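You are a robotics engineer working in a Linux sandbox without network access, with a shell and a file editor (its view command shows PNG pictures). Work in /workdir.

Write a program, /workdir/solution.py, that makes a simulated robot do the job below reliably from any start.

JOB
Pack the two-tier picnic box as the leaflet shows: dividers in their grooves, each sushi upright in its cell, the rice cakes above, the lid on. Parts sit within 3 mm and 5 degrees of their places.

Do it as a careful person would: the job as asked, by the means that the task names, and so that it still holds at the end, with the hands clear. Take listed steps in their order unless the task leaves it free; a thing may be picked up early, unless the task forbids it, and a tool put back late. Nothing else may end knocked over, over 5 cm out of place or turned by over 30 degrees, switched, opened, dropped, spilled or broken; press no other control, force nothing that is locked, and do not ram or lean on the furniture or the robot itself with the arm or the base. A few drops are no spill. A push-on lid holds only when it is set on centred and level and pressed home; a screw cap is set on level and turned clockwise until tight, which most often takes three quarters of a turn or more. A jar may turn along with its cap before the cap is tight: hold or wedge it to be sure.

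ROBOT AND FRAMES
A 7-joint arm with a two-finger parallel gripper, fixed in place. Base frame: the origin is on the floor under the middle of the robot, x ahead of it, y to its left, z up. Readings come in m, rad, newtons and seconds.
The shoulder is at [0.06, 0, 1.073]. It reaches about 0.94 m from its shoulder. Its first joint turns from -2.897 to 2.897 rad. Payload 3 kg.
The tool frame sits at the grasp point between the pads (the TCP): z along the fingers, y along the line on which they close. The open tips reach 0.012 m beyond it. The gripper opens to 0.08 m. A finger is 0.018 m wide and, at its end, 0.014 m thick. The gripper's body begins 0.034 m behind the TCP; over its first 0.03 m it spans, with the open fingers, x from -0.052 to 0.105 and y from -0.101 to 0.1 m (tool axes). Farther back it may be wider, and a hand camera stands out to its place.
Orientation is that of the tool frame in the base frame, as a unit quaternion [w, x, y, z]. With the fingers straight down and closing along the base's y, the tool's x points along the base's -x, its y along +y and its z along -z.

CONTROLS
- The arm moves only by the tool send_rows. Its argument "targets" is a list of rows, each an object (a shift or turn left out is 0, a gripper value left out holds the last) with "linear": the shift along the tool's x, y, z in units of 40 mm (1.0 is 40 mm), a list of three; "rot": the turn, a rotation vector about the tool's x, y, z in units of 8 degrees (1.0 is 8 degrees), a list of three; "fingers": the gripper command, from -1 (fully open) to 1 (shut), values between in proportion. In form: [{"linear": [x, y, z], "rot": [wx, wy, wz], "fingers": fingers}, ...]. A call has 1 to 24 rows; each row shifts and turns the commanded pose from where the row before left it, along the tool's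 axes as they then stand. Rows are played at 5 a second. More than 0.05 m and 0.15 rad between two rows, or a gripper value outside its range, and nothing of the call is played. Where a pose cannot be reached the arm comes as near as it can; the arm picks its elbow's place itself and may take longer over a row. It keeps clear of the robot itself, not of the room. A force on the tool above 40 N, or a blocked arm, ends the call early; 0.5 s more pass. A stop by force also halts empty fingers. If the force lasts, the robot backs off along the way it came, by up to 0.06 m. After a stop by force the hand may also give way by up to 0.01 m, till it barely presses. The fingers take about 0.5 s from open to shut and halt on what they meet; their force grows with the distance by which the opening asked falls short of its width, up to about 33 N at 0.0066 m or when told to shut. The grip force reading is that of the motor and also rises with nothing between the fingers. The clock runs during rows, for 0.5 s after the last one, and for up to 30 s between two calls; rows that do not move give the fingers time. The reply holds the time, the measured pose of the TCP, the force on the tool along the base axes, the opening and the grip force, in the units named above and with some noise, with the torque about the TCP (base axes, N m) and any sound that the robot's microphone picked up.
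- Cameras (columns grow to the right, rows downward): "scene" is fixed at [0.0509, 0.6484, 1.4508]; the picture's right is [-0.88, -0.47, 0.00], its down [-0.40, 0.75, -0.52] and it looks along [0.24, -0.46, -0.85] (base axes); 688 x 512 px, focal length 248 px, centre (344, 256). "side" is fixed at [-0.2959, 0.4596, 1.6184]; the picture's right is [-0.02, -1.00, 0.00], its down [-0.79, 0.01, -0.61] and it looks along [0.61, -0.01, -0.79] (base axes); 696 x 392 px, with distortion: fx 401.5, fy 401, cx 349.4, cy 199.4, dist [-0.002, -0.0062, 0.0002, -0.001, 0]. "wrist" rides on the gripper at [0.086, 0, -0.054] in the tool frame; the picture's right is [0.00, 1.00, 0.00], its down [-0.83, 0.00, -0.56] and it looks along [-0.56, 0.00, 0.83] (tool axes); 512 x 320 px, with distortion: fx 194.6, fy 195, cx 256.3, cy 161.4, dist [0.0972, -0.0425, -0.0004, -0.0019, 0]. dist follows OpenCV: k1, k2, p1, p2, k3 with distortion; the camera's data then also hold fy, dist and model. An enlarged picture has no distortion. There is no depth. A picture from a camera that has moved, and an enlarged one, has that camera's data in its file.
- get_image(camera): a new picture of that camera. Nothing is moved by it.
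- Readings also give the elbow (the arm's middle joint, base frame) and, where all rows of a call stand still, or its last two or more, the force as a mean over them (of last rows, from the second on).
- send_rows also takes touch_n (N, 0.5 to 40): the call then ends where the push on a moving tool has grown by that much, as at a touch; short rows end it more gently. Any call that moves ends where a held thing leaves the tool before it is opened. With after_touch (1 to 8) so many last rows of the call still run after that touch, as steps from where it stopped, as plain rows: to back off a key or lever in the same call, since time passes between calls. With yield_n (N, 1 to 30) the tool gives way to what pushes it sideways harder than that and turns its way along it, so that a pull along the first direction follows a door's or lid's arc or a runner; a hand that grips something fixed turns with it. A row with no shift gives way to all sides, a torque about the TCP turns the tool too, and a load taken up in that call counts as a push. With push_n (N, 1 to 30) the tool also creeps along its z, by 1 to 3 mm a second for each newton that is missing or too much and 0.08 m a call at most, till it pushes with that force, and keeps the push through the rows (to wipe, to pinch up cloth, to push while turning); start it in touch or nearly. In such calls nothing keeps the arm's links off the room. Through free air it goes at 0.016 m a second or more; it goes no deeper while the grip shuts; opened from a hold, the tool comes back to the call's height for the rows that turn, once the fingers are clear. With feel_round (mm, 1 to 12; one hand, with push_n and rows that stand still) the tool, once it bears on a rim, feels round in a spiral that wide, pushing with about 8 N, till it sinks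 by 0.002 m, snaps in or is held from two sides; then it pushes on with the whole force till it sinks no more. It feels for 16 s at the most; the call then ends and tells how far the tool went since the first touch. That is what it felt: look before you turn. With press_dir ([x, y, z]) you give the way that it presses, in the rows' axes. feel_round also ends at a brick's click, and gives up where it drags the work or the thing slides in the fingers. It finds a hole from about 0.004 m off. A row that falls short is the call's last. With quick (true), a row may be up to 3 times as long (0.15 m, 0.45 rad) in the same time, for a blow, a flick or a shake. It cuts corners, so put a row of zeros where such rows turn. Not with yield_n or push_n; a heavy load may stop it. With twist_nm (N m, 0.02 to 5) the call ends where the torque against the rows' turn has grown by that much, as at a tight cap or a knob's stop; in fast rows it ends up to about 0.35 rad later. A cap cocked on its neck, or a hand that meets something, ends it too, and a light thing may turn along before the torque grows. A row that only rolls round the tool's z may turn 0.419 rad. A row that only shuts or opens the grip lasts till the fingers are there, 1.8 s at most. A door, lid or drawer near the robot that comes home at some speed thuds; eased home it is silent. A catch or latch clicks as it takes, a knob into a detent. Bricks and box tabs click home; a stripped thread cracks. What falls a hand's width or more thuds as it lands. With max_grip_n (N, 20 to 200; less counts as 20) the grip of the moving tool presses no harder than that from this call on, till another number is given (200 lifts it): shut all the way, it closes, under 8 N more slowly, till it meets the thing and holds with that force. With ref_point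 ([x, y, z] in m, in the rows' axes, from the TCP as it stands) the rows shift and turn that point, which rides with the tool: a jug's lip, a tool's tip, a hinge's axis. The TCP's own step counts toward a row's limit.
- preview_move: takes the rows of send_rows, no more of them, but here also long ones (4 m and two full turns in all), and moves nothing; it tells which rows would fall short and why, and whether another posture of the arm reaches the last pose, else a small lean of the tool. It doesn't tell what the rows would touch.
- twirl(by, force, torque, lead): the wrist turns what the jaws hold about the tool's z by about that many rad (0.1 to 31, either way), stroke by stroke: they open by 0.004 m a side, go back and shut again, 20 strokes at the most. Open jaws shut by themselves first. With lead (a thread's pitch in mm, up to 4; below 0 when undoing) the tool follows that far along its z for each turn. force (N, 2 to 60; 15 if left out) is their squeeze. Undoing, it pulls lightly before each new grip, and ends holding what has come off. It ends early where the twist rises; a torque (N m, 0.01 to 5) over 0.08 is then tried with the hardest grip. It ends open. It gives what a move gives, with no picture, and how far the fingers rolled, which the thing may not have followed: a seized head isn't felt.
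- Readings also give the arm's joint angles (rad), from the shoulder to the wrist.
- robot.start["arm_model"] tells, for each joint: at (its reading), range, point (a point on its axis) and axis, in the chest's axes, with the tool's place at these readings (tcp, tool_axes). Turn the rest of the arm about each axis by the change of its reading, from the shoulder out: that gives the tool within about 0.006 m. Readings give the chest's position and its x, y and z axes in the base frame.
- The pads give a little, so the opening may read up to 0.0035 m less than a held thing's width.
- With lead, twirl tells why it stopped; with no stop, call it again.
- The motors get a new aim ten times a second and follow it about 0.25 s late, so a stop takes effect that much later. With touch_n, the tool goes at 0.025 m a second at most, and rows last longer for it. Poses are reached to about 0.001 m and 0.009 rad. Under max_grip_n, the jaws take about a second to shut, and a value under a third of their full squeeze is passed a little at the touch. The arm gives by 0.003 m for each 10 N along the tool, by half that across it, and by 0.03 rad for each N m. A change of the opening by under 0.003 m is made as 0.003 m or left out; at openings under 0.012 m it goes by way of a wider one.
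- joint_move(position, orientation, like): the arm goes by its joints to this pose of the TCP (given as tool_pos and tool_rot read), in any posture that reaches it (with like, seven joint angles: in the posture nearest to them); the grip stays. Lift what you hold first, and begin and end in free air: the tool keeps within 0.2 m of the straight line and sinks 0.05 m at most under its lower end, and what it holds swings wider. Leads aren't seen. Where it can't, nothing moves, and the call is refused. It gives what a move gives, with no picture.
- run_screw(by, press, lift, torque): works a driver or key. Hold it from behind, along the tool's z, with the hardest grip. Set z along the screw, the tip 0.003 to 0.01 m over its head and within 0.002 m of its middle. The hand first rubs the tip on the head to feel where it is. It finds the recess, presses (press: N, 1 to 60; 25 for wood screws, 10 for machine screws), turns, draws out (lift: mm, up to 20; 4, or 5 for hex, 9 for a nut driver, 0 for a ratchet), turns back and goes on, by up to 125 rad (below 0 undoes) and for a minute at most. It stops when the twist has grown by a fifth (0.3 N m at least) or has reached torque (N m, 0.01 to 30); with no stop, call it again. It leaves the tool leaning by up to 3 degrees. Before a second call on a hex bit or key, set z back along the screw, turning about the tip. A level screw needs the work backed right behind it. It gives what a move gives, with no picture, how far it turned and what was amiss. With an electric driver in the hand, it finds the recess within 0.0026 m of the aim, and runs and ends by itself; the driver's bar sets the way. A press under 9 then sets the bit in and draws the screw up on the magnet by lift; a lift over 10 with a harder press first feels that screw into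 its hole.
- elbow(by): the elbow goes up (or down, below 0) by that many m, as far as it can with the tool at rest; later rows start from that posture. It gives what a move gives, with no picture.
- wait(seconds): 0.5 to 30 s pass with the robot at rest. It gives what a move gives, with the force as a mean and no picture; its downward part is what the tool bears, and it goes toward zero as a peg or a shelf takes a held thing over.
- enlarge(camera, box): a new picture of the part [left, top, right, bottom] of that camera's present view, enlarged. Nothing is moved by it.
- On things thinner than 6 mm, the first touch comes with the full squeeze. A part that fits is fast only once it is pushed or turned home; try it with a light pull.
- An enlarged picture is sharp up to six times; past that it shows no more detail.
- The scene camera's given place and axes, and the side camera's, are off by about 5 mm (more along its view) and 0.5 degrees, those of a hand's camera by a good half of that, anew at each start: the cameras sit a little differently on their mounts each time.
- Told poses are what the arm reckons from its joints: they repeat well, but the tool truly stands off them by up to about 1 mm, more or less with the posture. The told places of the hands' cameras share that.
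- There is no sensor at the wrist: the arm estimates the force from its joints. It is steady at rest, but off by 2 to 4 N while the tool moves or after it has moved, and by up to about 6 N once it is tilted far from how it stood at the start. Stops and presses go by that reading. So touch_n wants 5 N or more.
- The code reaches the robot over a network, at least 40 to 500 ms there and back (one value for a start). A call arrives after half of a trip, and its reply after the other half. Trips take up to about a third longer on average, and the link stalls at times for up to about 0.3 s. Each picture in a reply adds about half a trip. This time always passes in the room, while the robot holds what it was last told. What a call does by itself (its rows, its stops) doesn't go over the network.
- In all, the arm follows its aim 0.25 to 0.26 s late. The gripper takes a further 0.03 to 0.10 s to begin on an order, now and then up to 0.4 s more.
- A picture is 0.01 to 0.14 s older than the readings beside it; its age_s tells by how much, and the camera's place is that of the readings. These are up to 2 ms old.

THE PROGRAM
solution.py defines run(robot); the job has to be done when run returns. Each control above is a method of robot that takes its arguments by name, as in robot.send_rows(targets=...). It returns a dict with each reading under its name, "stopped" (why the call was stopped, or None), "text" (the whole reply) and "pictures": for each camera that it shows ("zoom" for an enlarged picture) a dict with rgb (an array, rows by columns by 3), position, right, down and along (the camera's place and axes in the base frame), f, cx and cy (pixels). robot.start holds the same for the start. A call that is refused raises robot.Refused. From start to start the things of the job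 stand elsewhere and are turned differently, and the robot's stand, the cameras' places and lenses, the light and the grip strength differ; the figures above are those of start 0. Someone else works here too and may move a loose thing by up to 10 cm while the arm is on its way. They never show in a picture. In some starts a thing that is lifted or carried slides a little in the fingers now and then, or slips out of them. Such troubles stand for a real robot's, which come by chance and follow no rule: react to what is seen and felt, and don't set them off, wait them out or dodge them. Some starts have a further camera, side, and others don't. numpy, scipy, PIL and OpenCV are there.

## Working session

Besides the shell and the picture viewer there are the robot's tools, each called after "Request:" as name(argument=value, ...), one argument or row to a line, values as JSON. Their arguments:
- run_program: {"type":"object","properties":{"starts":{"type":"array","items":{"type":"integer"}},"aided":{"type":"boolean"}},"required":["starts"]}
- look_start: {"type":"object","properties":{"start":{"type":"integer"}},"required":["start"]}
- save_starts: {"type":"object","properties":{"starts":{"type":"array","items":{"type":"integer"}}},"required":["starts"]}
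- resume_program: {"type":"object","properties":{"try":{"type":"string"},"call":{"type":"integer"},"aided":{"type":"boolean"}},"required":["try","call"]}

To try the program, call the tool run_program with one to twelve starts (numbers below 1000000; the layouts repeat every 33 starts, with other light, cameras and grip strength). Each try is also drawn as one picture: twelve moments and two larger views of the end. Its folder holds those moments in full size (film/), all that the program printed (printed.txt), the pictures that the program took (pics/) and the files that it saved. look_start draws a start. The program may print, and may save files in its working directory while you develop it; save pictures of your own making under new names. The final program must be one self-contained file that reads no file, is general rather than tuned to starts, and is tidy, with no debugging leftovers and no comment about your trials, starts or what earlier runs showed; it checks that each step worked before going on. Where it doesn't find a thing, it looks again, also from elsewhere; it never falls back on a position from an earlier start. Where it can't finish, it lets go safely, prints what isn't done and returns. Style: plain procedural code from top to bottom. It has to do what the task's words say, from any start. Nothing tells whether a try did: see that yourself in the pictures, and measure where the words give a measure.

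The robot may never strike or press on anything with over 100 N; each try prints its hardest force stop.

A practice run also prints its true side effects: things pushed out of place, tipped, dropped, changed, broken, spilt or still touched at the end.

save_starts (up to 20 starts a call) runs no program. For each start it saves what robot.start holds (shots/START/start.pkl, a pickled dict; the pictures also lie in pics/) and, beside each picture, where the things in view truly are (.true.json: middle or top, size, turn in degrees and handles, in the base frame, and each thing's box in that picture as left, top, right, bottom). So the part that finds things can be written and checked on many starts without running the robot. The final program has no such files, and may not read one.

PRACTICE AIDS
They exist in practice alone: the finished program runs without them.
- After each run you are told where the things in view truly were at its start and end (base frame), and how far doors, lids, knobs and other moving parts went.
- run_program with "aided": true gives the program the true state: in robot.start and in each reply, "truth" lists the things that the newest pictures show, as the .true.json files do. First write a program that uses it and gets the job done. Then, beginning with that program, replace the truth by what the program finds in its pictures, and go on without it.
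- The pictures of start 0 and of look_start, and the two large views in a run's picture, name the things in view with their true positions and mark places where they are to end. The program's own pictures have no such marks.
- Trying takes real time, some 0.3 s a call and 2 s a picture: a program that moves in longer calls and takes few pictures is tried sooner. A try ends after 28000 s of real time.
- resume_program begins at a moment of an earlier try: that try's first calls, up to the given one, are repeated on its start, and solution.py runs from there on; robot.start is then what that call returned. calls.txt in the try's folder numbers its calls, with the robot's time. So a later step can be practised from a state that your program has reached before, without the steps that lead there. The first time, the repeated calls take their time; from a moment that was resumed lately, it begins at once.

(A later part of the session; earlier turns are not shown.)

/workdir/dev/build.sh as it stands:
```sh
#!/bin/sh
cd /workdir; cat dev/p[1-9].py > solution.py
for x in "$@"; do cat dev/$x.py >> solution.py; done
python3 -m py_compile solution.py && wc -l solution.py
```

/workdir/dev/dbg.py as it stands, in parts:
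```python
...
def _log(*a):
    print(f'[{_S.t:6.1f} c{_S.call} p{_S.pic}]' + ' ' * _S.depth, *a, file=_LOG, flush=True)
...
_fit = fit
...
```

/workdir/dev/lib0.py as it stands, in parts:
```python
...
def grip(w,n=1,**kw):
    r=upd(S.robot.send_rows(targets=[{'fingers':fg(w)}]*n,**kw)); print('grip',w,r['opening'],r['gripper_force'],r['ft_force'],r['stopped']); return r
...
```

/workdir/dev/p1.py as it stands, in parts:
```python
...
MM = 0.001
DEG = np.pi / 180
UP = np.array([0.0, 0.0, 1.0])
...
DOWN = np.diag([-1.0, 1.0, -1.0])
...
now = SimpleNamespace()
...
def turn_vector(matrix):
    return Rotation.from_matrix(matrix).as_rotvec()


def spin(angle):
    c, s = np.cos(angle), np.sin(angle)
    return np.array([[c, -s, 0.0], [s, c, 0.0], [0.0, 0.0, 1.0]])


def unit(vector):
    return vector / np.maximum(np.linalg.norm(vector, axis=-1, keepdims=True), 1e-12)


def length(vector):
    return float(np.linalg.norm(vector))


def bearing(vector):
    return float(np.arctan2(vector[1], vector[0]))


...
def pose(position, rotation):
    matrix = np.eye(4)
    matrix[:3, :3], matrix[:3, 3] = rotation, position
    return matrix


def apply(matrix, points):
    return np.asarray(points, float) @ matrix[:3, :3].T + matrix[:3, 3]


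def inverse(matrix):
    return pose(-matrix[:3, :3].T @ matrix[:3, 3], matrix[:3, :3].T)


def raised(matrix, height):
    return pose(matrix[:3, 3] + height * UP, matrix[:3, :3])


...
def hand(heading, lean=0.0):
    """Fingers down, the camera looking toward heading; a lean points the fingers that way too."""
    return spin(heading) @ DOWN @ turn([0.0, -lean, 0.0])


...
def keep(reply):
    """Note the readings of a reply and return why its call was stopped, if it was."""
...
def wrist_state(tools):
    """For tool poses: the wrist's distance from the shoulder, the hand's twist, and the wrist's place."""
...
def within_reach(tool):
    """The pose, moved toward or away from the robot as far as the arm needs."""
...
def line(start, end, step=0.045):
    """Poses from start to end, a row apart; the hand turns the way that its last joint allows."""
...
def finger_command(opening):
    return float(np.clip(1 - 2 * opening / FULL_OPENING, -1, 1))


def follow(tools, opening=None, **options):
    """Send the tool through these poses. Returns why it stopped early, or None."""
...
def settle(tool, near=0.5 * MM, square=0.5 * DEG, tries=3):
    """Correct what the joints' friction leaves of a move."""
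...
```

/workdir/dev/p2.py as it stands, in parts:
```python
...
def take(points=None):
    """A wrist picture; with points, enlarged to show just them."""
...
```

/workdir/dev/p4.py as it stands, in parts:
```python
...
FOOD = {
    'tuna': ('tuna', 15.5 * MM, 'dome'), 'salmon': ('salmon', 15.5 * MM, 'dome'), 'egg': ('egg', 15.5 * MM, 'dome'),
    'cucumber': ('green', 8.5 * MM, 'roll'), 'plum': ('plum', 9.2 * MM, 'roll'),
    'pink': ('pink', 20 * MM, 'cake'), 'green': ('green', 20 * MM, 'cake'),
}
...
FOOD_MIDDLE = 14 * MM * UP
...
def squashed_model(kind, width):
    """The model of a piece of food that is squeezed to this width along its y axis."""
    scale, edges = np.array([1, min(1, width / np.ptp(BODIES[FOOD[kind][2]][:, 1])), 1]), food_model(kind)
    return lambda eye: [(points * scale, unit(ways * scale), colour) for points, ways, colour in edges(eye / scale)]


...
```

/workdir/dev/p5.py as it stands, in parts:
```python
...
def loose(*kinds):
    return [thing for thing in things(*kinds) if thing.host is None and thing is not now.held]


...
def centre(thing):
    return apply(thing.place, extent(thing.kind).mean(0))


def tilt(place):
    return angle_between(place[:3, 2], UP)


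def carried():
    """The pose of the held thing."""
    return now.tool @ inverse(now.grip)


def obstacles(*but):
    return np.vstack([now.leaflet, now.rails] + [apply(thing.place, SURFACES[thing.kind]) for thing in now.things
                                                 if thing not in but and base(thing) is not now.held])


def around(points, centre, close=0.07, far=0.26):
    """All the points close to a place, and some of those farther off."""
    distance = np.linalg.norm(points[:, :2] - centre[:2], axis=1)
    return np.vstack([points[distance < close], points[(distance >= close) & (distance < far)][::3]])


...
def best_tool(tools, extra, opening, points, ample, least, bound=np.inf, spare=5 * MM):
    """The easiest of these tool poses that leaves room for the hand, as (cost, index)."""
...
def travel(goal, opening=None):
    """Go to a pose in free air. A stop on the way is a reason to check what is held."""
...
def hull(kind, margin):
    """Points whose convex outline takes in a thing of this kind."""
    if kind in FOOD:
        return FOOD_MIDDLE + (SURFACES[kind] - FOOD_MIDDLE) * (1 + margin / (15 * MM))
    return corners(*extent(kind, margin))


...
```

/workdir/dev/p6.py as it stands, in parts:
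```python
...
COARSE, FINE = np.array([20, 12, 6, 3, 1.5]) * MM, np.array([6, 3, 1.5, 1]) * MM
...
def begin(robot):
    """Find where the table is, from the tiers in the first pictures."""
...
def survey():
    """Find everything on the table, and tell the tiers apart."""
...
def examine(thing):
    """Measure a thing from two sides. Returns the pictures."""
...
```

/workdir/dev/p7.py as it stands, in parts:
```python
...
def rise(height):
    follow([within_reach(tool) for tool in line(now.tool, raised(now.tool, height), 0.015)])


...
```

```bash
cd /workdir && for s in 45 46 37; do grep -h TRIAL runs/016_start$s/log.txt | sed 's/^\[[^]]*\] TRIAL //' | grep -v twirl | cut -c1-560; echo; done; grep -h "TRIAL plum" runs/016_start46/log.txt | cut -c1-1500
```

```text
tuna second 22 [0.5 0.5] 29.3/16.7 (31.5/0.8) 28.9/2.4(28.5/2.6) <31.9/0.5 28.9/2.9(28.9/2.7) <31.9/0.7 28.9/2.4(28.9/2.2) <31.2/0.6 28.5/3.4(28.1/3.0) <31.5/0.6 28.5/3.0(28.5/2.5) <31.5/0.6 28.9/2.6(28.9/2.1) <31.9/0.2 28.9/2.8(28.9/1.9) <31.5/6.0 28.5/3.7(28.5/2.5) <31.5/0.8 28.9/3.0(28.9/2.6) <31.9/0.6 29.3/2.9(28.9/2.1) <31.2/0.7 28.5/3.3(28.5/2.2) <31.5/0.4 28.9/3.7(28.9/2.6) <31.9/0.2 28.9/2.0(28.9/2.5) <30.4/3.3 28.9/1.2(28.9/1.4) <31.9/0.0 28.1/2.2!(28.1/2.5) <31.9/0.0 28.1/2.9!(28.1/2.4) <31.9/0.1 28.9/2.6(28.9/1.7) <31.5/0.0 28.9/2.6(28.5/2.1) 
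egg 31.0 29 [0.4 0.3] 31.5/1.3(31.5/0.8) 30.4/6.8(31.2/0.8) 28.9/17.3(31.5/6.8) 31.2/0.7(31.2/0.5) 31.5/1.2(31.2/0.6) 31.2/0.1(31.5/0.8) 31.5/0.7(31.5/0.5) 31.2/0.1(31.5/0.6) 29.3/1.2(32.3/0.1) 31.2/0.2(31.2/0.3) 31.5/0.1(31.5/0.2) 29.3/0.9(32.3/0.1) 31.2/0.1(31.2/0.5) 31.5/0.1(31.5/0.4) 29.3/1.8(32.3/0.1) 31.5/0.4(31.5/0.0) 29.3/1.3(32.3/0.1) 31.5/0.8(31.2/0.5) 31.2/0.3(31.5/0.1) 29.3/1.5(32.3/0.1) 31.5/0.4(31.5/0.2) 29.3/1.8(32.3/0.1) 29.6/2.4(32.3/0.0) 29.6/2.2(32.3/0.0) 29.3/2.1(32.3/0.1) 26.6/11.8(31.5/0.6) 29.3/1.6(32.3/0.1) 31.5/0.7(31.5/0.2) 31.5
cucumber second 23 [0.3 0.4] 27.4/12.7 (27.0/0.8) 28.9/3.2(29.3/1.5) <32.3/0.0 29.3/2.2(28.9/2.0) <31.9/0.0 28.9/2.3(28.9/1.9) <31.9/0.0 28.9/2.0(28.9/2.3) <31.9/0.0 28.9/2.2(28.9/2.3) <31.9/0.0 28.9/2.3(28.9/2.4) <31.9/0.0 28.5/1.8(28.5/1.5) <31.5/0.1 29.3/1.4(28.9/1.4) <31.2/0.2 28.9/2.8(28.9/1.6) <31.9/0.1 28.5/0.1!(29.3/2.0) <32.3/0.1 28.9/1.8(29.3/1.9) <31.9/0.1 27.7/2.4!(28.9/2.1) <31.9/0.0 28.5/1.9(28.9/2.2) <31.9/0.0 28.9/1.8(28.9/2.0) <31.9/0.1 25.8/17.0(28.9/1.7) <31.5/0.0 28.5/0.0!(29.3/2.4) <32.3/0.1 29.3/2.3(29.3/2.1) <32.3/0.1 29.3/2.3(29.3
cucumber second 16 [0.3 0.5] 30.8/1.1! (30.8/1.4) 28.9/3.3(28.9/2.6) <31.5/0.2 28.9/2.9(28.9/2.7) <31.5/1.1 27.7/4.3(27.7/4.3) <31.9/0.5 28.9/0.0!(28.9/2.2) <31.5/0.8 28.9/2.3(28.5/1.9) <31.5/0.2 28.9/2.0(28.5/2.0) <31.5/0.2 28.9/2.5(28.5/2.0) <31.5/0.0 28.5/1.9(28.5/2.3) <31.5/1.0 28.9/2.3(28.5/1.9) <31.5/0.2 28.9/2.0(28.5/2.3) <31.5/0.2 28.9/2.4(28.5/2.1) <31.5/0.1 28.9/2.2(28.5/1.6) <31.5/0.2 28.9/2.1(28.5/2.0) <31.5/0.1 28.9/2.2(28.5/2.2) <31.5/0.0 28.9/2.1(28.9/9.8) <31.5/0.0 27.7/1.7!(27.7/1.9) <31.5/0.1 23.2/11.3(28.9/1.1)
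salmon 30.5 3 [0.2 0.5] 30.8/2.2(30.0/1.5) 31.2/2.5(30.8/1.1) 30.8/0.1!(30.8/0.0) 29.6/1.7!(29.6/1.1)
tuna second 2 [0.1 0.6] 31.5/0.0 (31.5/0.5) 28.9/3.0(28.9/2.6) <31.9/0.1 28.1/7.8(28.5/1.2) <31.5/0.1 28.9/0.7(28.9/1.2)

cucumber second 2 [0.3 0.2] 31.5/0.1 (31.8/0.7) 28.0/3.1!(28.0/3.2) <31.5/7.1 28.8/2.6(28.3/1.2) <31.2/0.1 28.5/0.9(28.5/1.1)
tuna second 13 [0.4 0.3] 32.0/1.4 (31.5/1.1) 28.5/2.9(28.5/3.4) <31.8/0.7 29.0/3.1(28.8/2.9) <29.7/21.6 38.2/0.2(29.0/2.1) <31.5/0.6 28.5/2.6(28.5/3.2) <31.8/0.4 28.3/3.8(28.0/3.0) <31.2/1.1 28.5/3.6(28.3/3.1) <31.5/0.4 28.5/3.1(28.5/2.8) <31.8/0.6 28.8/3.3(28.8/2.7) <32.0/1.0 28.0/3.4!(28.0/3.4) <31.2/1.1 28.5/3.1(28.5/3.4) <31.5/0.5 28.8/2.9(28.5/2.4) <31.8/0.5 27.2/23.7(25.7/10.7) <31.0/0.1 28.5/1.2!(28.5/0.9) <31.5/0.1 28.5/0.9(28.5/0.7)
salmon 30.5 3 [0.4 0.4] 31.2/2.0(30.5/0.9) 29.0/5.4(30.7/1.1) 30.5/0.7(30.5/0.5) 26.7/16.4(30.5/0.7)
tuna second 16 [0.2 0.4] 30.7/1.7! (30.7/1.7) 29.0/3.2(29.0/3.0) <29.5/2.5 29.0/2.5(28.8/2.2) <31.0/0.0 28.5/2.9(28.5/2.5) <31.8/0.8 28.5/3.3(28.8/2.4) <32.0/0.3 28.0/3.6(28.0/3.2) <31.2/0.9 28.5/2.7(28.5/2.5) <31.5/0.4 28.5/2.7(28.5/2.9) <31.8/0.5 28.5/1.9(28.8/2.5) <31.8/0.1 28.0/3.2!(28.0/3.1) <31.2/0.6 28.8/1.4(28.8/1.8) <32.0/0.1 27.8/3.0!(28.0/2.9) <32.0/0.3 28.0/2.8!(28.0/2.7) <32.0/0.0 27.8/2.9!(27.8/2.3) <31.8/0.0 27.8/2.8!(28.0/2.7) <32.0/0.3 28.0/2.6!(28.0/3.0) <32.0/0.5 28.0/3.1!(28.0/2.5) <32.0/0.2 28.5/2.9!(28.8/0.9)
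cucumber second 2 [0.3 0.5] 29.5/3.2! (32.0/4.1) 28.3/4.2(28.0/3.2) <31.5/1.7 28.0/0.7!(28.3/1.1) <31.2/0.0 28.5/1.3(28.5/1.0)
salmon 30.5 2 [0.2 0.6] 30.7/1.8(30.5/1.7) 31.0/1.7(30.7/0.3) 30.7/1.2(30.7/0.6)
egg 31.0 29 [0.2 0.6] 31.5/1.8(31.2/1.1) 31.8/1.8(31.0/0.9) 31.2/0.8(31.2/0.6) 31.2/0.2(31.5/0.8) 26.7/15.0(31.2/0.3) 29.3/1.6(32.3/0.0) 29.5/1.7(32.3/0.1) 30.0/3.5(32.3/0.1) 29.3/1.5(32.3/0.2) 29.3/1.4(32.3/0.0) 29.5/1.9(32.3/0.0) 29.3/1.6(32.3/0.1) 29.3/1.6(32.3/0.1) 29.7/3.0(32.3/0.2) 29.3/1.1(32.3/0.1) 29.3/1.9(32.3/0.0) 29.3/1.9(32.3/0.2) 29.3/1.3(32.3/0.1) 29.5/2.2(32.3/0.1) 31.2/0.1(31.2/0.3) 29.3/2.0(32.3/0.2) 29.3/1.4(32.3/0.1) 29.3/1.4(32.3/0.0) 29.3/2.2(32.3/0.1) 29.3/1.2(32.3/0.1) 29.3/1.8(32.3/0.5) 29.5/2.0(32.3/0.1) 29.3/1.5(32.3/0.1) 29.3/

egg 31.0 6 [0.3 0.4] 31.6/1.3(31.6/0.8) 29.3/3.5!(30.8/8.1) 31.2/1.0(31.2/0.4) 31.6/0.7(31.6/0.5) 31.2/0.4(31.2/0.5) 29.6/1.8(29.3/1.7) 29.6/1.5(29.6/1.4)
cucumber second 5 [0.2 0.3] 30.8/1.9! (30.8/1.6) 28.9/3.0(28.9/3.2) <31.6/0.9 29.3/3.2(28.9/3.0) <31.6/0.5 28.9/2.6(28.9/3.3) <28.5/15.8 28.9/2.9(28.9/2.9) <27.3/0.3 28.9/2.5(28.5/0.9) <31.6/0.1 28.5/3.8(28.5/0.1)
salmon 30.5 5 [0.2 0.4] 30.8/2.1(30.4/1.1) 31.2/1.0(31.2/1.1) 30.8/1.4(30.8/1.8) 31.6/1.8(30.8/1.7) 30.4/0.0!(30.4/0.6) 30.8/0.5(30.8/0.7)
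egg 31.0 24 [0.3 0.6] 31.6/1.3(31.2/1.1) 31.2/1.9!(31.2/1.6) 31.6/1.5(31.6/1.2) 31.2/1.8(31.2/1.1) 31.6/1.0(31.6/1.4) 31.2/1.7(31.2/1.4) 31.6/1.4(31.6/1.2) 31.2/1.6(31.2/1.6) 31.6/1.2(31.6/0.7) 31.6/2.1(31.2/1.4) 31.6/1.6(31.6/1.4) 31.2/1.3(31.2/1.6) 32.0/1.8(31.2/1.4) 32.0/1.7(31.6/1.3) 31.2/1.7(31.2/1.0) 32.0/1.7(31.6/1.1) 31.2/1.4(31.2/1.4) 31.6/1.5(31.6/1.1) 31.6/1.9(31.2/1.2) 31.6/1.4(31.2/0.2) 31.6/1.3(31.2/0.5) 26.1/11.4(31.2/0.6) 31.2/0.5(31.2/0.8) 29.6/2.0(29.3/1.6) 29.6/1.7(29.3/1.5)
tuna second 3 [0.2 0.4] 30.8/1.9! (30.8/1.7) 28.9/2.6(28.9/3.0) <28.9/16.7 28.5/6.6(28.9/2.7) <32.0/0.4 24.2/13.0!(28.5/0.7) <31.6/0.1 28.9/1.1(28.9/0.5)
cucumber second 10 [0.1 0.4] 31.6/0.0 (31.6/0.6) 28.9/2.9(28.9/2.5) <31.6/0.1 28.9/2.7(28.9/1.4) <32.0/0.0 28.5/1.9(28.9/2.5) <32.0/0.0 28.5/2.0!(28.5/1.6) <31.6/0.0 28.5/1.7!(28.5/1.9) <31.6/0.0 29.3/1.3(29.3/1.6) <32.0/0.1 28.9/1.5(28.9/1.7) <31.6/0.2 28.1/0.2(28.5/1.0) <31.6/0.0 28.9/1.7(29.3/1.5) <32.0/0.0 28.5/1.3(28.5/1.1) <31.6/0.0 28.1/0.1(28.5/1.1)
tuna second 6 [0.1 0.7] 32.0/0.9 (32.0/0.6) 29.3/3.0(29.3/3.1) <28.5/15.5 29.3/2.6(29.3/2.5) <29.6/1.3 29.3/2.4(28.9/2.5) <26.1/9.6 28.5/3.1(28.5/3.0) <32.0/0.3 28.9/2.4(28.9/2.5) <32.0/0.5 28.1/0.0!(28.9/1.4) <32.0/0.0 28.5/1.8!(28.9/1.6)
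salmon 30.5 1 [0.  0.6] 31.6/2.1(30.4/0.1) 30.4/0.6(30.4/0.6)

[ 421.8 c310 p39] TRIAL plum twirl 4 [0.2 0.5] time_s: 396.2 | tool_pos: [0.2459, 0.4664, 0.7779] | tool_rot: [-0.003, -0.388, 0.922, 0.003] | ft_force: [0.2, -0.3, 0.7] | mean force: [0.21, -0.32, 0.6] | torque: [-0.15, 0.01, 0.06] | opening: 0.0297 | gripper_force: 0.0 | joint angles: [1.089, 0.454, 0.086, 2.36, -0.091, 0.333, 0.456] | elbow: [0.1522, 0.1912, 1.3209] | chest position: [0.0001, 0.0, 1.073] | chest axes: [[1.0, 0.0, 0.0], [0.0, 1.0, 0.0], [0.0, 0.0, 1.0]] | fingers rolled: -0.105 | strokes: 1(29.7/0.1) time_s: 405.1 | tool_pos: [0.2458, 0.4678, 0.7776] | tool_rot: [0.001, -0.388, 0.922, -0.002] | ft_force: [0.6, -0.9, -0.3] | mean force: [0.58, -0.86, -0.32] | torque: [0.0, 0.07, 0.04] | opening: 0.0285 | gripper_force: 0.1 | joint angles: [1.108, 0.454, 0.07, 2.356, -0.11, 0.335, 0.476] | elbow: [0.1499, 0.1932, 1.3211] | chest position: [0.0001, 0.0, 1.073] | chest axes: [[1.0, 0.0, 0.0], [0.0, 1.0, 0.0], [0.0, 0.0, 1.0]] | fingers rolled: -0.105 | strokes: 1(28.5/0.1) time_s: 414.3 | tool_pos: [0.246, 0.4662, 0.7774] | tool_rot: [0.001, -0.296, 0.955, 0.0] | ft_force: [0.8, 0.3, 0.4] | mean force: [0.74, 0.23, 0.4] | torque: [-0.18, 0.05, 0.05] | opening: 0.028 | gripper_force: 0.1 | joint angles: [1.145, 0.45, 0.04, 2.365, -0.056, 0.325, 0.632] | elbow: [0.145, 0.1939, 1.3211] | chest position: [0.0001, 0.0, 1.073] | chest axes: [[1.0, 0.0, 0.0], [0.0, 1.0, 0.0], [0.0, 0.0, 1.0]] | fingers rolled: 0.105 | strokes: 1(28.0/0.1) 32.0/0.0(32.0/0.1)
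```

```bash
cd /workdir && sed -n '28,111p' runs/015_start16/log.txt | grep -E "check_grip|STOP|let_go|refit|inspect ->|====" | cut -c1-150 | sed 's/the force on the tool changed by as much as was asked; the commanded pose now//' | tail -42
```

```text
[ 139.8 c81 p36]   fit refit lower share 0.99 d[ 0.1 -0.2  0. ] r[-0.   0.   0.2] ERR[-1.7 -0.1 -0.8] tilt0 dyaw-0.1
[ 139.8 c81 p36]  inspect -> [0.  0.3 0. ] y-0.2 t0.0 share 0.92 (0.1s)
[ 139.8 c81 p36] pack ==================== ('long', 'lower', 0, -26, 8, 0)
[ 155.1 c92 p39]   fit check_grip long share 0.95 d[ 1.1 -0.  -0. ] r[ 0.  -0.   0.1] ERR[-0.7 -0.3 -1.2] tilt1 dyaw-0.2
[ 157.7 c94 p40]   fit refit lower share 0.98 d[ 1.  -0.1 -0. ] r[-0.   0.  -0.3] ERR[-1.1 -0.9 -0.9] tilt0 dyaw-0.4
[ 159.1 c96 p41]   fit check_grip long share 0.98 d[-0.5  0.   0. ] r[ 0.   0.  -0.1] ERR[-1.  -0.2 -1.7] tilt1 dyaw-0.3
[ 169.2 c101 p41]   STOP send_rows 12 {'touch_n': 10} stopped in row 12: 
[ 169.2 c101 p41]   let_go long rel lower [ -0.2 -26.    7.7] y0.2 t0.3 F[-1.5 -1.9  2. ] open 3.4 sq 25.1
[ 177.5 c106 p42]   fit refit lower share 0.93 d[-1.1 -0.5 -0. ] r[-0. -0. -0.] ERR[-2.2  0.5 -0.9] tilt0 dyaw-0.4
[ 177.5 c106 p42]  inspect -> [0.2 0.1 0. ] y0.2 t0.0 share 0.97 (0.1s)
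[ 177.5 c106 p42] pack ==================== ('short', 'lower', -30, 0, 8, 90)
[ 193.8 c118 p45]   fit check_grip short share 0.94 d[0.6 0.1 0. ] r[-0.   0.  -0.2] ERR[-0.6 -0.6 -1.3] tilt1 dyaw-0.4
[ 198.0 c120 p46]   fit refit lower share 0.85 d[-0.1  0.5  0. ] r[-0.  -0.  -0.2] ERR[-2.   1.  -0.9] tilt0 dyaw-0.6
[ 199.4 c122 p47]   fit check_grip short share 0.96 d[-0.7 -0.1  0. ] r[ 0.  0. -0.] ERR[-1.3  0.8 -1.8] tilt1 dyaw0.4
[ 209.3 c127 p47]   STOP send_rows 12 {'touch_n': 10} stopped in row 11: 
[ 209.3 c127 p47]   let_go short rel lower [-30.3   0.3   7.2] y90.1 t0.1 F[-1.7 -1.1  2.8] open 3.4 sq 24.7
[ 217.6 c132 p48]   fit refit lower share 0.91 d[-1.8 -0.8  0. ] r[ 0.   0.  -0.1] ERR[-2.8  0.7 -0.8] tilt0 dyaw-0.6
[ 217.6 c132 p48]  inspect -> [0.4 0.5 0. ] y0.0 t0.0 share 0.91 (0.1s)
[ 217.6 c132 p48] pack ==================== ('short', 'lower', 30, 0, 8, 90)
[ 234.9 c144 p51]   fit check_grip short share 0.96 d[0.  0.3 0. ] r[-0.   0.  -0.4] ERR[-1.8  0.2 -1.1] tilt1 dyaw-0.8
[ 239.1 c146 p52]   fit refit lower share 0.87 d[1.  1.4 0. ] r[-0.   0.   0.2] ERR[-1.1  0.9 -0.8] tilt0 dyaw-0.4
[ 240.4 c148 p53]   fit check_grip short share 0.90 d[-1.2 -0.1  0. ] r[ 0. -0. -0.] ERR[-3.  -0.4 -1.1] tilt1 dyaw-0.3
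[ 246.2 c151 p53]   STOP send_rows 17 {'touch_n': 10} stopped in row 15: 
[ 249.0 c154 p54]   fit refit lower share 0.85 d[ 0. -0.  0.] r[-0.  0. -0.] ERR[-1.1  0.8 -0.8] tilt0 dyaw-0.4
[ 250.4 c156 p55]   fit check_grip short share 1.00 d[ 3.   0.1 -0. ] r[-0. -0. -0.] ERR[-0.9  0.5 -2.3] tilt16 dyaw-0.7
[ 257.3 c160 p55]   STOP send_rows 17 {'touch_n': 10} stopped in row 16: 
[ 260.1 c163 p56]   fit refit lower share 0.85 d[-0.2 -0.5  0. ] r[-0.   0.  -0.2] ERR[-1.6  0.6 -0.8] tilt0 dyaw0.4
[ 261.4 c165 p57]   fit check_grip short share 0.98 d[-0. -0. -0.] r[ 0. -0. -0.] ERR[-0.6  0.9 -2.5] tilt13 dyaw-0.3
[ 268.6 c169 p57]   STOP send_rows 17 {'touch_n': 10} stopped in row 17: 
[ 271.3 c172 p58]   fit refit lower share 0.87 d[-0.7 -0.3 -0. ] r[-0.   0.  -0.3] ERR[-1.3  1.  -0.8] tilt0 dyaw0.1
[ 272.7 c174 p59]   fit check_grip short share 0.98 d[ 0.2 -0.1  0. ] r[ 0. -0. -0.] ERR[-0.4  1.2 -2.7] tilt9 dyaw-0.2
[ 279.8 c178 p59]   STOP send_rows 17 {'touch_n': 10} stopped in row 17: 
[ 282.6 c181 p60]   fit refit lower share 0.83 d[ 0.6 -0.3  0. ] r[-0.   0.   0.1] ERR[-1.   0.3 -0.8] tilt0 dyaw0.1
[ 284.0 c183 p61]   fit check_grip short share 1.00 d[-0.1 -0.   0. ] r[ 0.  -0.  -0.1] ERR[-0.8  0.9 -2. ] tilt9 dyaw-0.1
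[ 291.4 c187 p61]   STOP send_rows 17 {'touch_n': 10} stopped in row 17: 
[ 294.4 c190 p62]   fit refit lower share 0.84 d[-1.3 -0.7  0. ] r[-0.   0.  -0.5] ERR[-1.4  0.8 -0.8] tilt0 dyaw-0.4
[ 295.7 c192 p63]   fit check_grip short share 0.98 d[-0.4 -0.   0. ] r[0.  0.  0.1] ERR[-0.5  0.5 -2.3] tilt7 dyaw0.0
[ 306.3 c197 p63]   STOP send_rows 14 {'touch_n': 10} stopped in row 14: 
[ 306.3 c197 p63]   let_go short rel lower [31.3  1.3  5.6] y90.0 t0.2 F[-1.4 -0.8  1.9] open 3.4 sq 24.6
[ 314.5 c202 p64]   fit refit lower share 0.93 d[-0.1 -0.9  0. ] r[ 0.   0.  -0.1] ERR[-2.2  0.3 -0.7] tilt0 dyaw-0.5
[ 314.5 c202 p64]  inspect -> [ 0.6  0.6 -0. ] y-0.0 t0.0 share 0.88 (0.1s)
[ 314.5 c202 p64] pack ==================== ('tuna', 'lower', -60, -52, 8, 0)
```

```bash
cd /workdir
cat > dev/x4.py <<'EOF'

def _rows(seq, **k):
    s = keep(now.robot.send_rows(targets=[{'fingers': finger_command(q * MM)} for q in seq], **k))
    return f"{now.opening*1e3:.1f}/{now.squeeze:.1f}" + ('!' if s else '')
def _sq(n=2):
    v = []
    for _ in range(n): keep(now.robot.wait(seconds=0.5)); v.append(now.squeeze)
    return now.opening * 1e3 + np.mean(v) / 0.85, f"({now.opening*1e3:.1f}/{np.mean(v):.1f})"
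def _carry(th, T, tag):
    now.held, now.grip, now.release = th, inverse(th.place) @ now.tool, 0.048 if FOOD[th.kind][2] != 'cake' else 0.056
    now.grip[1, 3] = 0; out = []
    def chk():
        p = take(apply(carried(), hull(th.kind, 10 * MM)))
        pl, sh = _fit([p], squashed_model(th.kind, now.opening + 0.5 * MM), carried(), [3 * MM, 0.3 * MM, 3 * MM, 0, 8 * DEG, 0], np.r_[10 * MM, FINE])
        d = inverse(carried()) @ pl; m = (apply(d, FOOD_MIDDLE) - FOOD_MIDDLE) * 1e3
        out.append(f'[{_S.t:.0f} p{_S.pic} {sh:.2f} x{m[0]:.1f} z{m[2]:.1f} r{turn_vector(d[:3,:3])[1]/DEG:.0f} {now.opening*1e3:.1f}/{now.squeeze:.1f}]'); return sh > 0.3
    rise(0.035); ok = chk(); toward = unit((now.shoulder - T[:3, 3]) * [1, 1, 0])
    up = raised(T, 0.07); away = pose(up[:3, 3] + 0.12 * toward, spin(-0.7 * np.sign(wrist_state(T)[1] - 0.8)) @ up[:3, :3])
    for g in (away, up, away, up):
        if not ok: break
        follow([within_reach(t) for t in line(now.tool, g, 0.028)]); ok = chk()
    _log('CARRY', th.kind, tag, 'OK' if ok else 'LOST', *out)
    if ok: follow(line(now.tool, raised(T, 0.0005), 0.01)); _rows([now.release * 1e3]); _rows([now.release * 1e3])
    now.held = None
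    return ok
def _exp(robot):
    begin(robot); survey()
    for th in sorted(loose(*FOOD), key=lambda t: bearing(centre(t) - now.shoulder)):
        sh = FOOD[th.kind][2]
        if length((centre(th) - now.shoulder)[:2]) > 0.77: continue
        try: examine(th)
        except Trouble: continue
        if tilt(th.place) > 6 * DEG: continue
        tip = dict(dome=13, roll=18, cake=9)[sh]; wide = 58 if sh == 'cake' else 48
        ask = dict(tuna=29.5, cucumber=30.0, salmon=30.0, egg=30.5, plum=29.5, pink=39, green=38)[th.kind]
        th.place[:3, :3] = np.eye(3)
        TT = np.array([pose(th.place[:3, 3] + (tip + 12) * MM * UP, hand(h * DEG)) for h in range(0, 360, 10)])
        i = best_tool(TT, 0, wide * MM, around(obstacles(th), centre(th)), 8 * MM, 4 * MM)[1]
        if i is None: continue
        T = TT[i]; th.place[:3, :3] = T[:3, :3] @ DOWN
        try: travel(raised(T, 0.045), wide * MM)
        except Trouble: continue
        follow(line(now.tool, T, 0.012)); settle(T); o = []; bad = 0; w0 = None
        for i in range(22):
            a = _rows([ask]); w, s = _sq(); o.append(a + s); w0 = max(w0 or w, w) if i < 2 else w0
            if i == 0:
                if not _carry(th, T, 'fresh'): break
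                continue
            bad = bad + 1 if w < (31.5 if sh != 'cake' else w0 - 1.5) else 0
            if bad > 1:
                _carry(th, T, 'dented'); break
            _rows([ask + 9])
            if now.opening < (ask + 7) * MM: _rows([ask + 9])
        _log('TRIAL', th.kind, ask, i, 'dent' if bad > 1 else 'none', *o[:2], '..', *o[-4:])
        _rows([wide]); _rows([wide]); rise(0.05)
_run = _exp
EOF
dev/build.sh dbg x4
```

```text
1845 solution.py
```

Request:
run_program(
  starts=[16,2,46,42],
)

```text
start 16: the program ran to its end; ended at 972 s after 749 calls; force stops 0; side effects: pb plum0 broken; pb green1 broken; picture: runs/017_start16/film.png
truly, at the start (base frame, m): lower tier middle [0.654, 0.442, 0.767], turned -45.0 degrees; upper tier middle [0.87, 0.279, 0.765], turned -39.0 degrees; picnic box lid middle [0.512, 0.629, 0.754], turned 33.0 degrees; long notched divider middle [0.569, 0.356, 0.756], turned -45.0 degrees; long notched divider middle [0.549, 0.336, 0.756], turned -45.0 degrees; short notched divider middle [0.529, 0.317, 0.756], turned -45.0 degrees; short notched divider middle [0.509, 0.297, 0.756], turned -45.0 degrees; plain divider middle [0.489, 0.277, 0.756], turned -45.0 degrees; salmon sushi middle [0.177, 0.63, 0.756], turned -155.0 degrees; salmon sushi middle [0.329, 0.394, 0.754], turned -41.0 degrees; tuna sushi middle [0.189, 0.677, 0.754], turned -64.0 degrees; tuna sushi middle [0.306, 0.603, 0.764], turned -27.0 degrees; egg sushi middle [0.318, 0.741, 0.754], turned 178.0 degrees; egg sushi middle [0.295, 0.453, 0.754], turned -145.0 degrees; cucumber roll middle [0.399, 0.362, 0.759], turned 17.0 degrees; cucumber roll middle [0.248, 0.715, 0.753], turned -10.0 degrees
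truly, at the end (base frame, m): lower tier middle [0.654, 0.442, 0.767], turned -45.0 degrees; upper tier middle [0.87, 0.279, 0.765], turned -39.0 degrees; picnic box lid middle [0.512, 0.629, 0.754], turned 33.0 degrees; long notched divider middle [0.569, 0.356, 0.756], turned -45.0 degrees; long notched divider middle [0.549, 0.336, 0.756], turned -45.0 degrees; short notched divider middle [0.529, 0.317, 0.756], turned -45.0 degrees; short notched divider middle [0.509, 0.297, 0.756], turned -45.0 degrees; plain divider middle [0.489, 0.277, 0.756], turned -45.0 degrees; salmon sushi middle [0.177, 0.63, 0.756], turned -155.0 degrees; salmon sushi middle [0.33, 0.394, 0.754], turned -44.0 degrees; tuna sushi middle [0.191, 0.675, 0.754], turned -64.0 degrees; tuna sushi middle [0.301, 0.584, 0.764], turned -36.0 degrees; egg sushi middle [0.318, 0.741, 0.754], turned 178.0 degrees; egg sushi middle [0.294, 0.453, 0.754], turned -147.0 degrees; cucumber roll middle [0.399, 0.362, 0.758], turned 17.0 degrees; cucumber roll middle [0.248, 0.714, 0.753], turned -9.0 degrees

start 2: the program ran to its end; ended at 943 s after 806 calls; force stops 0; side effects: pb tuna1 broken; pb cucumber1 broken; pb plum0 broken; pb pink1 broken; picture: runs/017_start2/film.png
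truly, at the start (base frame, m): lower tier middle [0.664, 0.496, 0.767], turned -46.0 degrees; upper tier middle [0.866, 0.295, 0.765], turned 41.0 degrees; picnic box lid middle [0.469, 0.657, 0.754], turned -33.0 degrees; long notched divider middle [0.569, 0.356, 0.756], turned -45.0 degrees; long notched divider middle [0.549, 0.337, 0.756], turned -45.0 degrees; short notched divider middle [0.529, 0.317, 0.756], turned -45.0 degrees; short notched divider middle [0.509, 0.297, 0.756], turned -45.0 degrees; plain divider middle [0.489, 0.277, 0.756], turned -45.0 degrees; salmon sushi middle [0.221, 0.541, 0.758], turned 75.0 degrees; salmon sushi middle [0.432, 0.474, 0.764], turned -161.0 degrees; tuna sushi middle [0.175, 0.617, 0.754], turned 145.0 degrees; tuna sushi middle [0.635, 0.351, 0.756], turned 79.0 degrees; egg sushi middle [0.321, 0.398, 0.754], turned -116.0 degrees; egg sushi middle [0.399, 0.413, 0.764], turned 165.0 degrees; cucumber roll middle [0.234, 0.76, 0.753], turned -53.0 degrees; cucumber roll middle [0.345, 0.515, 0.763], turned -36.0 degrees
truly, at the end (base frame, m): lower tier middle [0.664, 0.496, 0.767], turned -46.0 degrees; upper tier middle [0.866, 0.295, 0.765], turned 41.0 degrees; picnic box lid middle [0.469, 0.657, 0.754], turned -33.0 degrees; long notched divider middle [0.569, 0.356, 0.756], turned -45.0 degrees; long notched divider middle [0.549, 0.337, 0.756], turned -45.0 degrees; short notched divider middle [0.529, 0.317, 0.756], turned -45.0 degrees; short notched divider middle [0.509, 0.297, 0.756], turned -45.0 degrees; plain divider middle [0.489, 0.277, 0.756], turned -45.0 degrees; salmon sushi middle [0.221, 0.541, 0.758], turned 75.0 degrees; salmon sushi middle [0.432, 0.475, 0.764], turned -159.0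 degrees; tuna sushi middle [0.175, 0.614, 0.754], turned 142.0 degrees; tuna sushi middle [0.637, 0.352, 0.756], turned 84.0 degrees; egg sushi middle [0.321, 0.397, 0.754], turned -116.0 degrees; egg sushi middle [0.398, 0.412, 0.764], turned 165.0 degrees; cucumber roll middle [0.234, 0.76, 0.753], turned -53.0 degrees; cucumber roll middle [0.345, 0.515, 0.763], turned -31.0 degrees

start 46: the program ran to its end; ended at 1131 s after 906 calls; force stops 0; side effects: none; picture: runs/017_start46/film.png
truly, at the start (base frame, m): lower tier middle [0.619, 0.336, 0.767], turned -45.0 degrees; upper tier middle [0.821, 0.166, 0.765], turned -44.0 degrees; picnic box lid middle [0.453, 0.523, 0.754], turned -47.0 degrees; long notched divider middle [0.533, 0.25, 0.756], turned -45.0 degrees; long notched divider middle [0.513, 0.231, 0.756], turned -45.0 degrees; short notched divider middle [0.494, 0.211, 0.756], turned -45.0 degrees; short notched divider middle [0.474, 0.191, 0.756], turned -45.0 degrees; plain divider middle [0.454, 0.171, 0.756], turned -45.0 degrees; salmon sushi middle [0.234, 0.638, 0.754], turned 150.0 degrees; salmon sushi middle [0.388, 0.397, 0.764], turned -165.0 degrees; tuna sushi middle [0.238, 0.37, 0.754], turned -125.0 degrees; tuna sushi middle [0.36, 0.326, 0.764], turned -88.0 degrees; egg sushi middle [0.41, 0.716, 0.754], turned -7.0 degrees; egg sushi middle [0.173, 0.584, 0.754], turned -149.0 degrees; cucumber roll middle [0.294, 0.502, 0.763], turned 65.0 degrees; cucumber roll middle [0.349, 0.238, 0.753], turned 178.0 degrees
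truly, at the end (base frame, m): lower tier middle [0.619, 0.336, 0.767], turned -45.0 degrees; upper tier middle [0.821, 0.166, 0.765], turned -44.0 degrees; picnic box lid middle [0.453, 0.523, 0.754], turned -47.0 degrees; long notched divider middle [0.533, 0.25, 0.756], turned -45.0 degrees; long notched divider middle [0.513, 0.231, 0.756], turned -45.0 degrees; short notched divider middle [0.494, 0.211, 0.756], turned -45.0 degrees; short notched divider middle [0.474, 0.191, 0.756], turned -45.0 degrees; plain divider middle [0.454, 0.171, 0.756], turned -45.0 degrees; salmon sushi middle [0.233, 0.638, 0.754], turned 150.0 degrees; salmon sushi middle [0.386, 0.396, 0.764], turned -165.0 degrees; tuna sushi middle [0.243, 0.364, 0.754], turned -114.0 degrees; tuna sushi middle [0.361, 0.325, 0.764], turned -87.0 degrees; egg sushi middle [0.41, 0.716, 0.754], turned -7.0 degrees; egg sushi middle [0.175, 0.584, 0.754], turned -153.0 degrees; cucumber roll middle [0.293, 0.501, 0.763], turned 62.0 degrees; cucumber roll middle [0.347, 0.238, 0.753], turned -177.0 degrees

start 42: the program ran to its end; ended at 1348 s after 1160 calls; force stops 0; side effects: pb salmon1 broken; pb tuna0 broken; pb tuna1 broken; pb cucumber0 broken; pb cucumber1 broken; pb plum0 broken; picture: runs/017_start42/film.png
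truly, at the start (base frame, m): lower tier middle [0.583, 0.3, 0.767], turned -45.0 degrees; upper tier middle [0.793, 0.154, 0.765], turned -44.0 degrees; picnic box lid middle [0.417, 0.488, 0.754], turned -47.0 degrees; long notched divider middle [0.498, 0.215, 0.756], turned -45.0 degrees; long notched divider middle [0.478, 0.195, 0.756], turned -45.0 degrees; short notched divider middle [0.458, 0.175, 0.756], turned -45.0 degrees; short notched divider middle [0.438, 0.155, 0.756], turned -45.0 degrees; plain divider middle [0.419, 0.136, 0.756], turned -45.0 degrees; salmon sushi middle [0.307, 0.598, 0.754], turned 50.0 degrees; salmon sushi middle [0.144, 0.537, 0.754], turned -29.0 degrees; tuna sushi middle [0.388, 0.33, 0.764], turned -78.0 degrees; tuna sushi middle [0.204, 0.318, 0.754], turned 44.0 degrees; egg sushi middle [0.248, 0.481, 0.764], turned -165.0 degrees; egg sushi middle [0.286, 0.229, 0.754], turned -164.0 degrees; cucumber roll middle [0.3, 0.416, 0.763], turned 30.0 degrees; cucumber roll middle [0.134, 0.38, 0.753], turned 104.0 degrees
truly, at the end (base frame, m): lower tier middle [0.583, 0.3, 0.767], turned -45.0 degrees; upper tier middle [0.793, 0.154, 0.765], turned -44.0 degrees; picnic box lid middle [0.417, 0.488, 0.754], turned -47.0 degrees; long notched divider middle [0.498, 0.215, 0.756], turned -45.0 degrees; long notched divider middle [0.478, 0.195, 0.756], turned -45.0 degrees; short notched divider middle [0.458, 0.175, 0.756], turned -45.0 degrees; short notched divider middle [0.438, 0.155, 0.756], turned -45.0 degrees; plain divider middle [0.419, 0.136, 0.756], turned -45.0 degrees; salmon sushi middle [0.305, 0.599, 0.754], turned 50.0 degrees; salmon sushi middle [0.133, 0.458, 0.754], turned -20.0 degrees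; tuna sushi middle [0.387, 0.331, 0.764], turned -75.0 degrees; tuna sushi middle [0.204, 0.317, 0.754], turned 46.0 degrees; egg sushi middle [0.247, 0.481, 0.764], turned -164.0 degrees; egg sushi middle [0.286, 0.229, 0.754], turned -164.0 degrees; cucumber roll middle [0.297, 0.416, 0.763], turned 35.0 degrees; cucumber roll middle [0.134, 0.379, 0.753], turned 105.0 degrees
```

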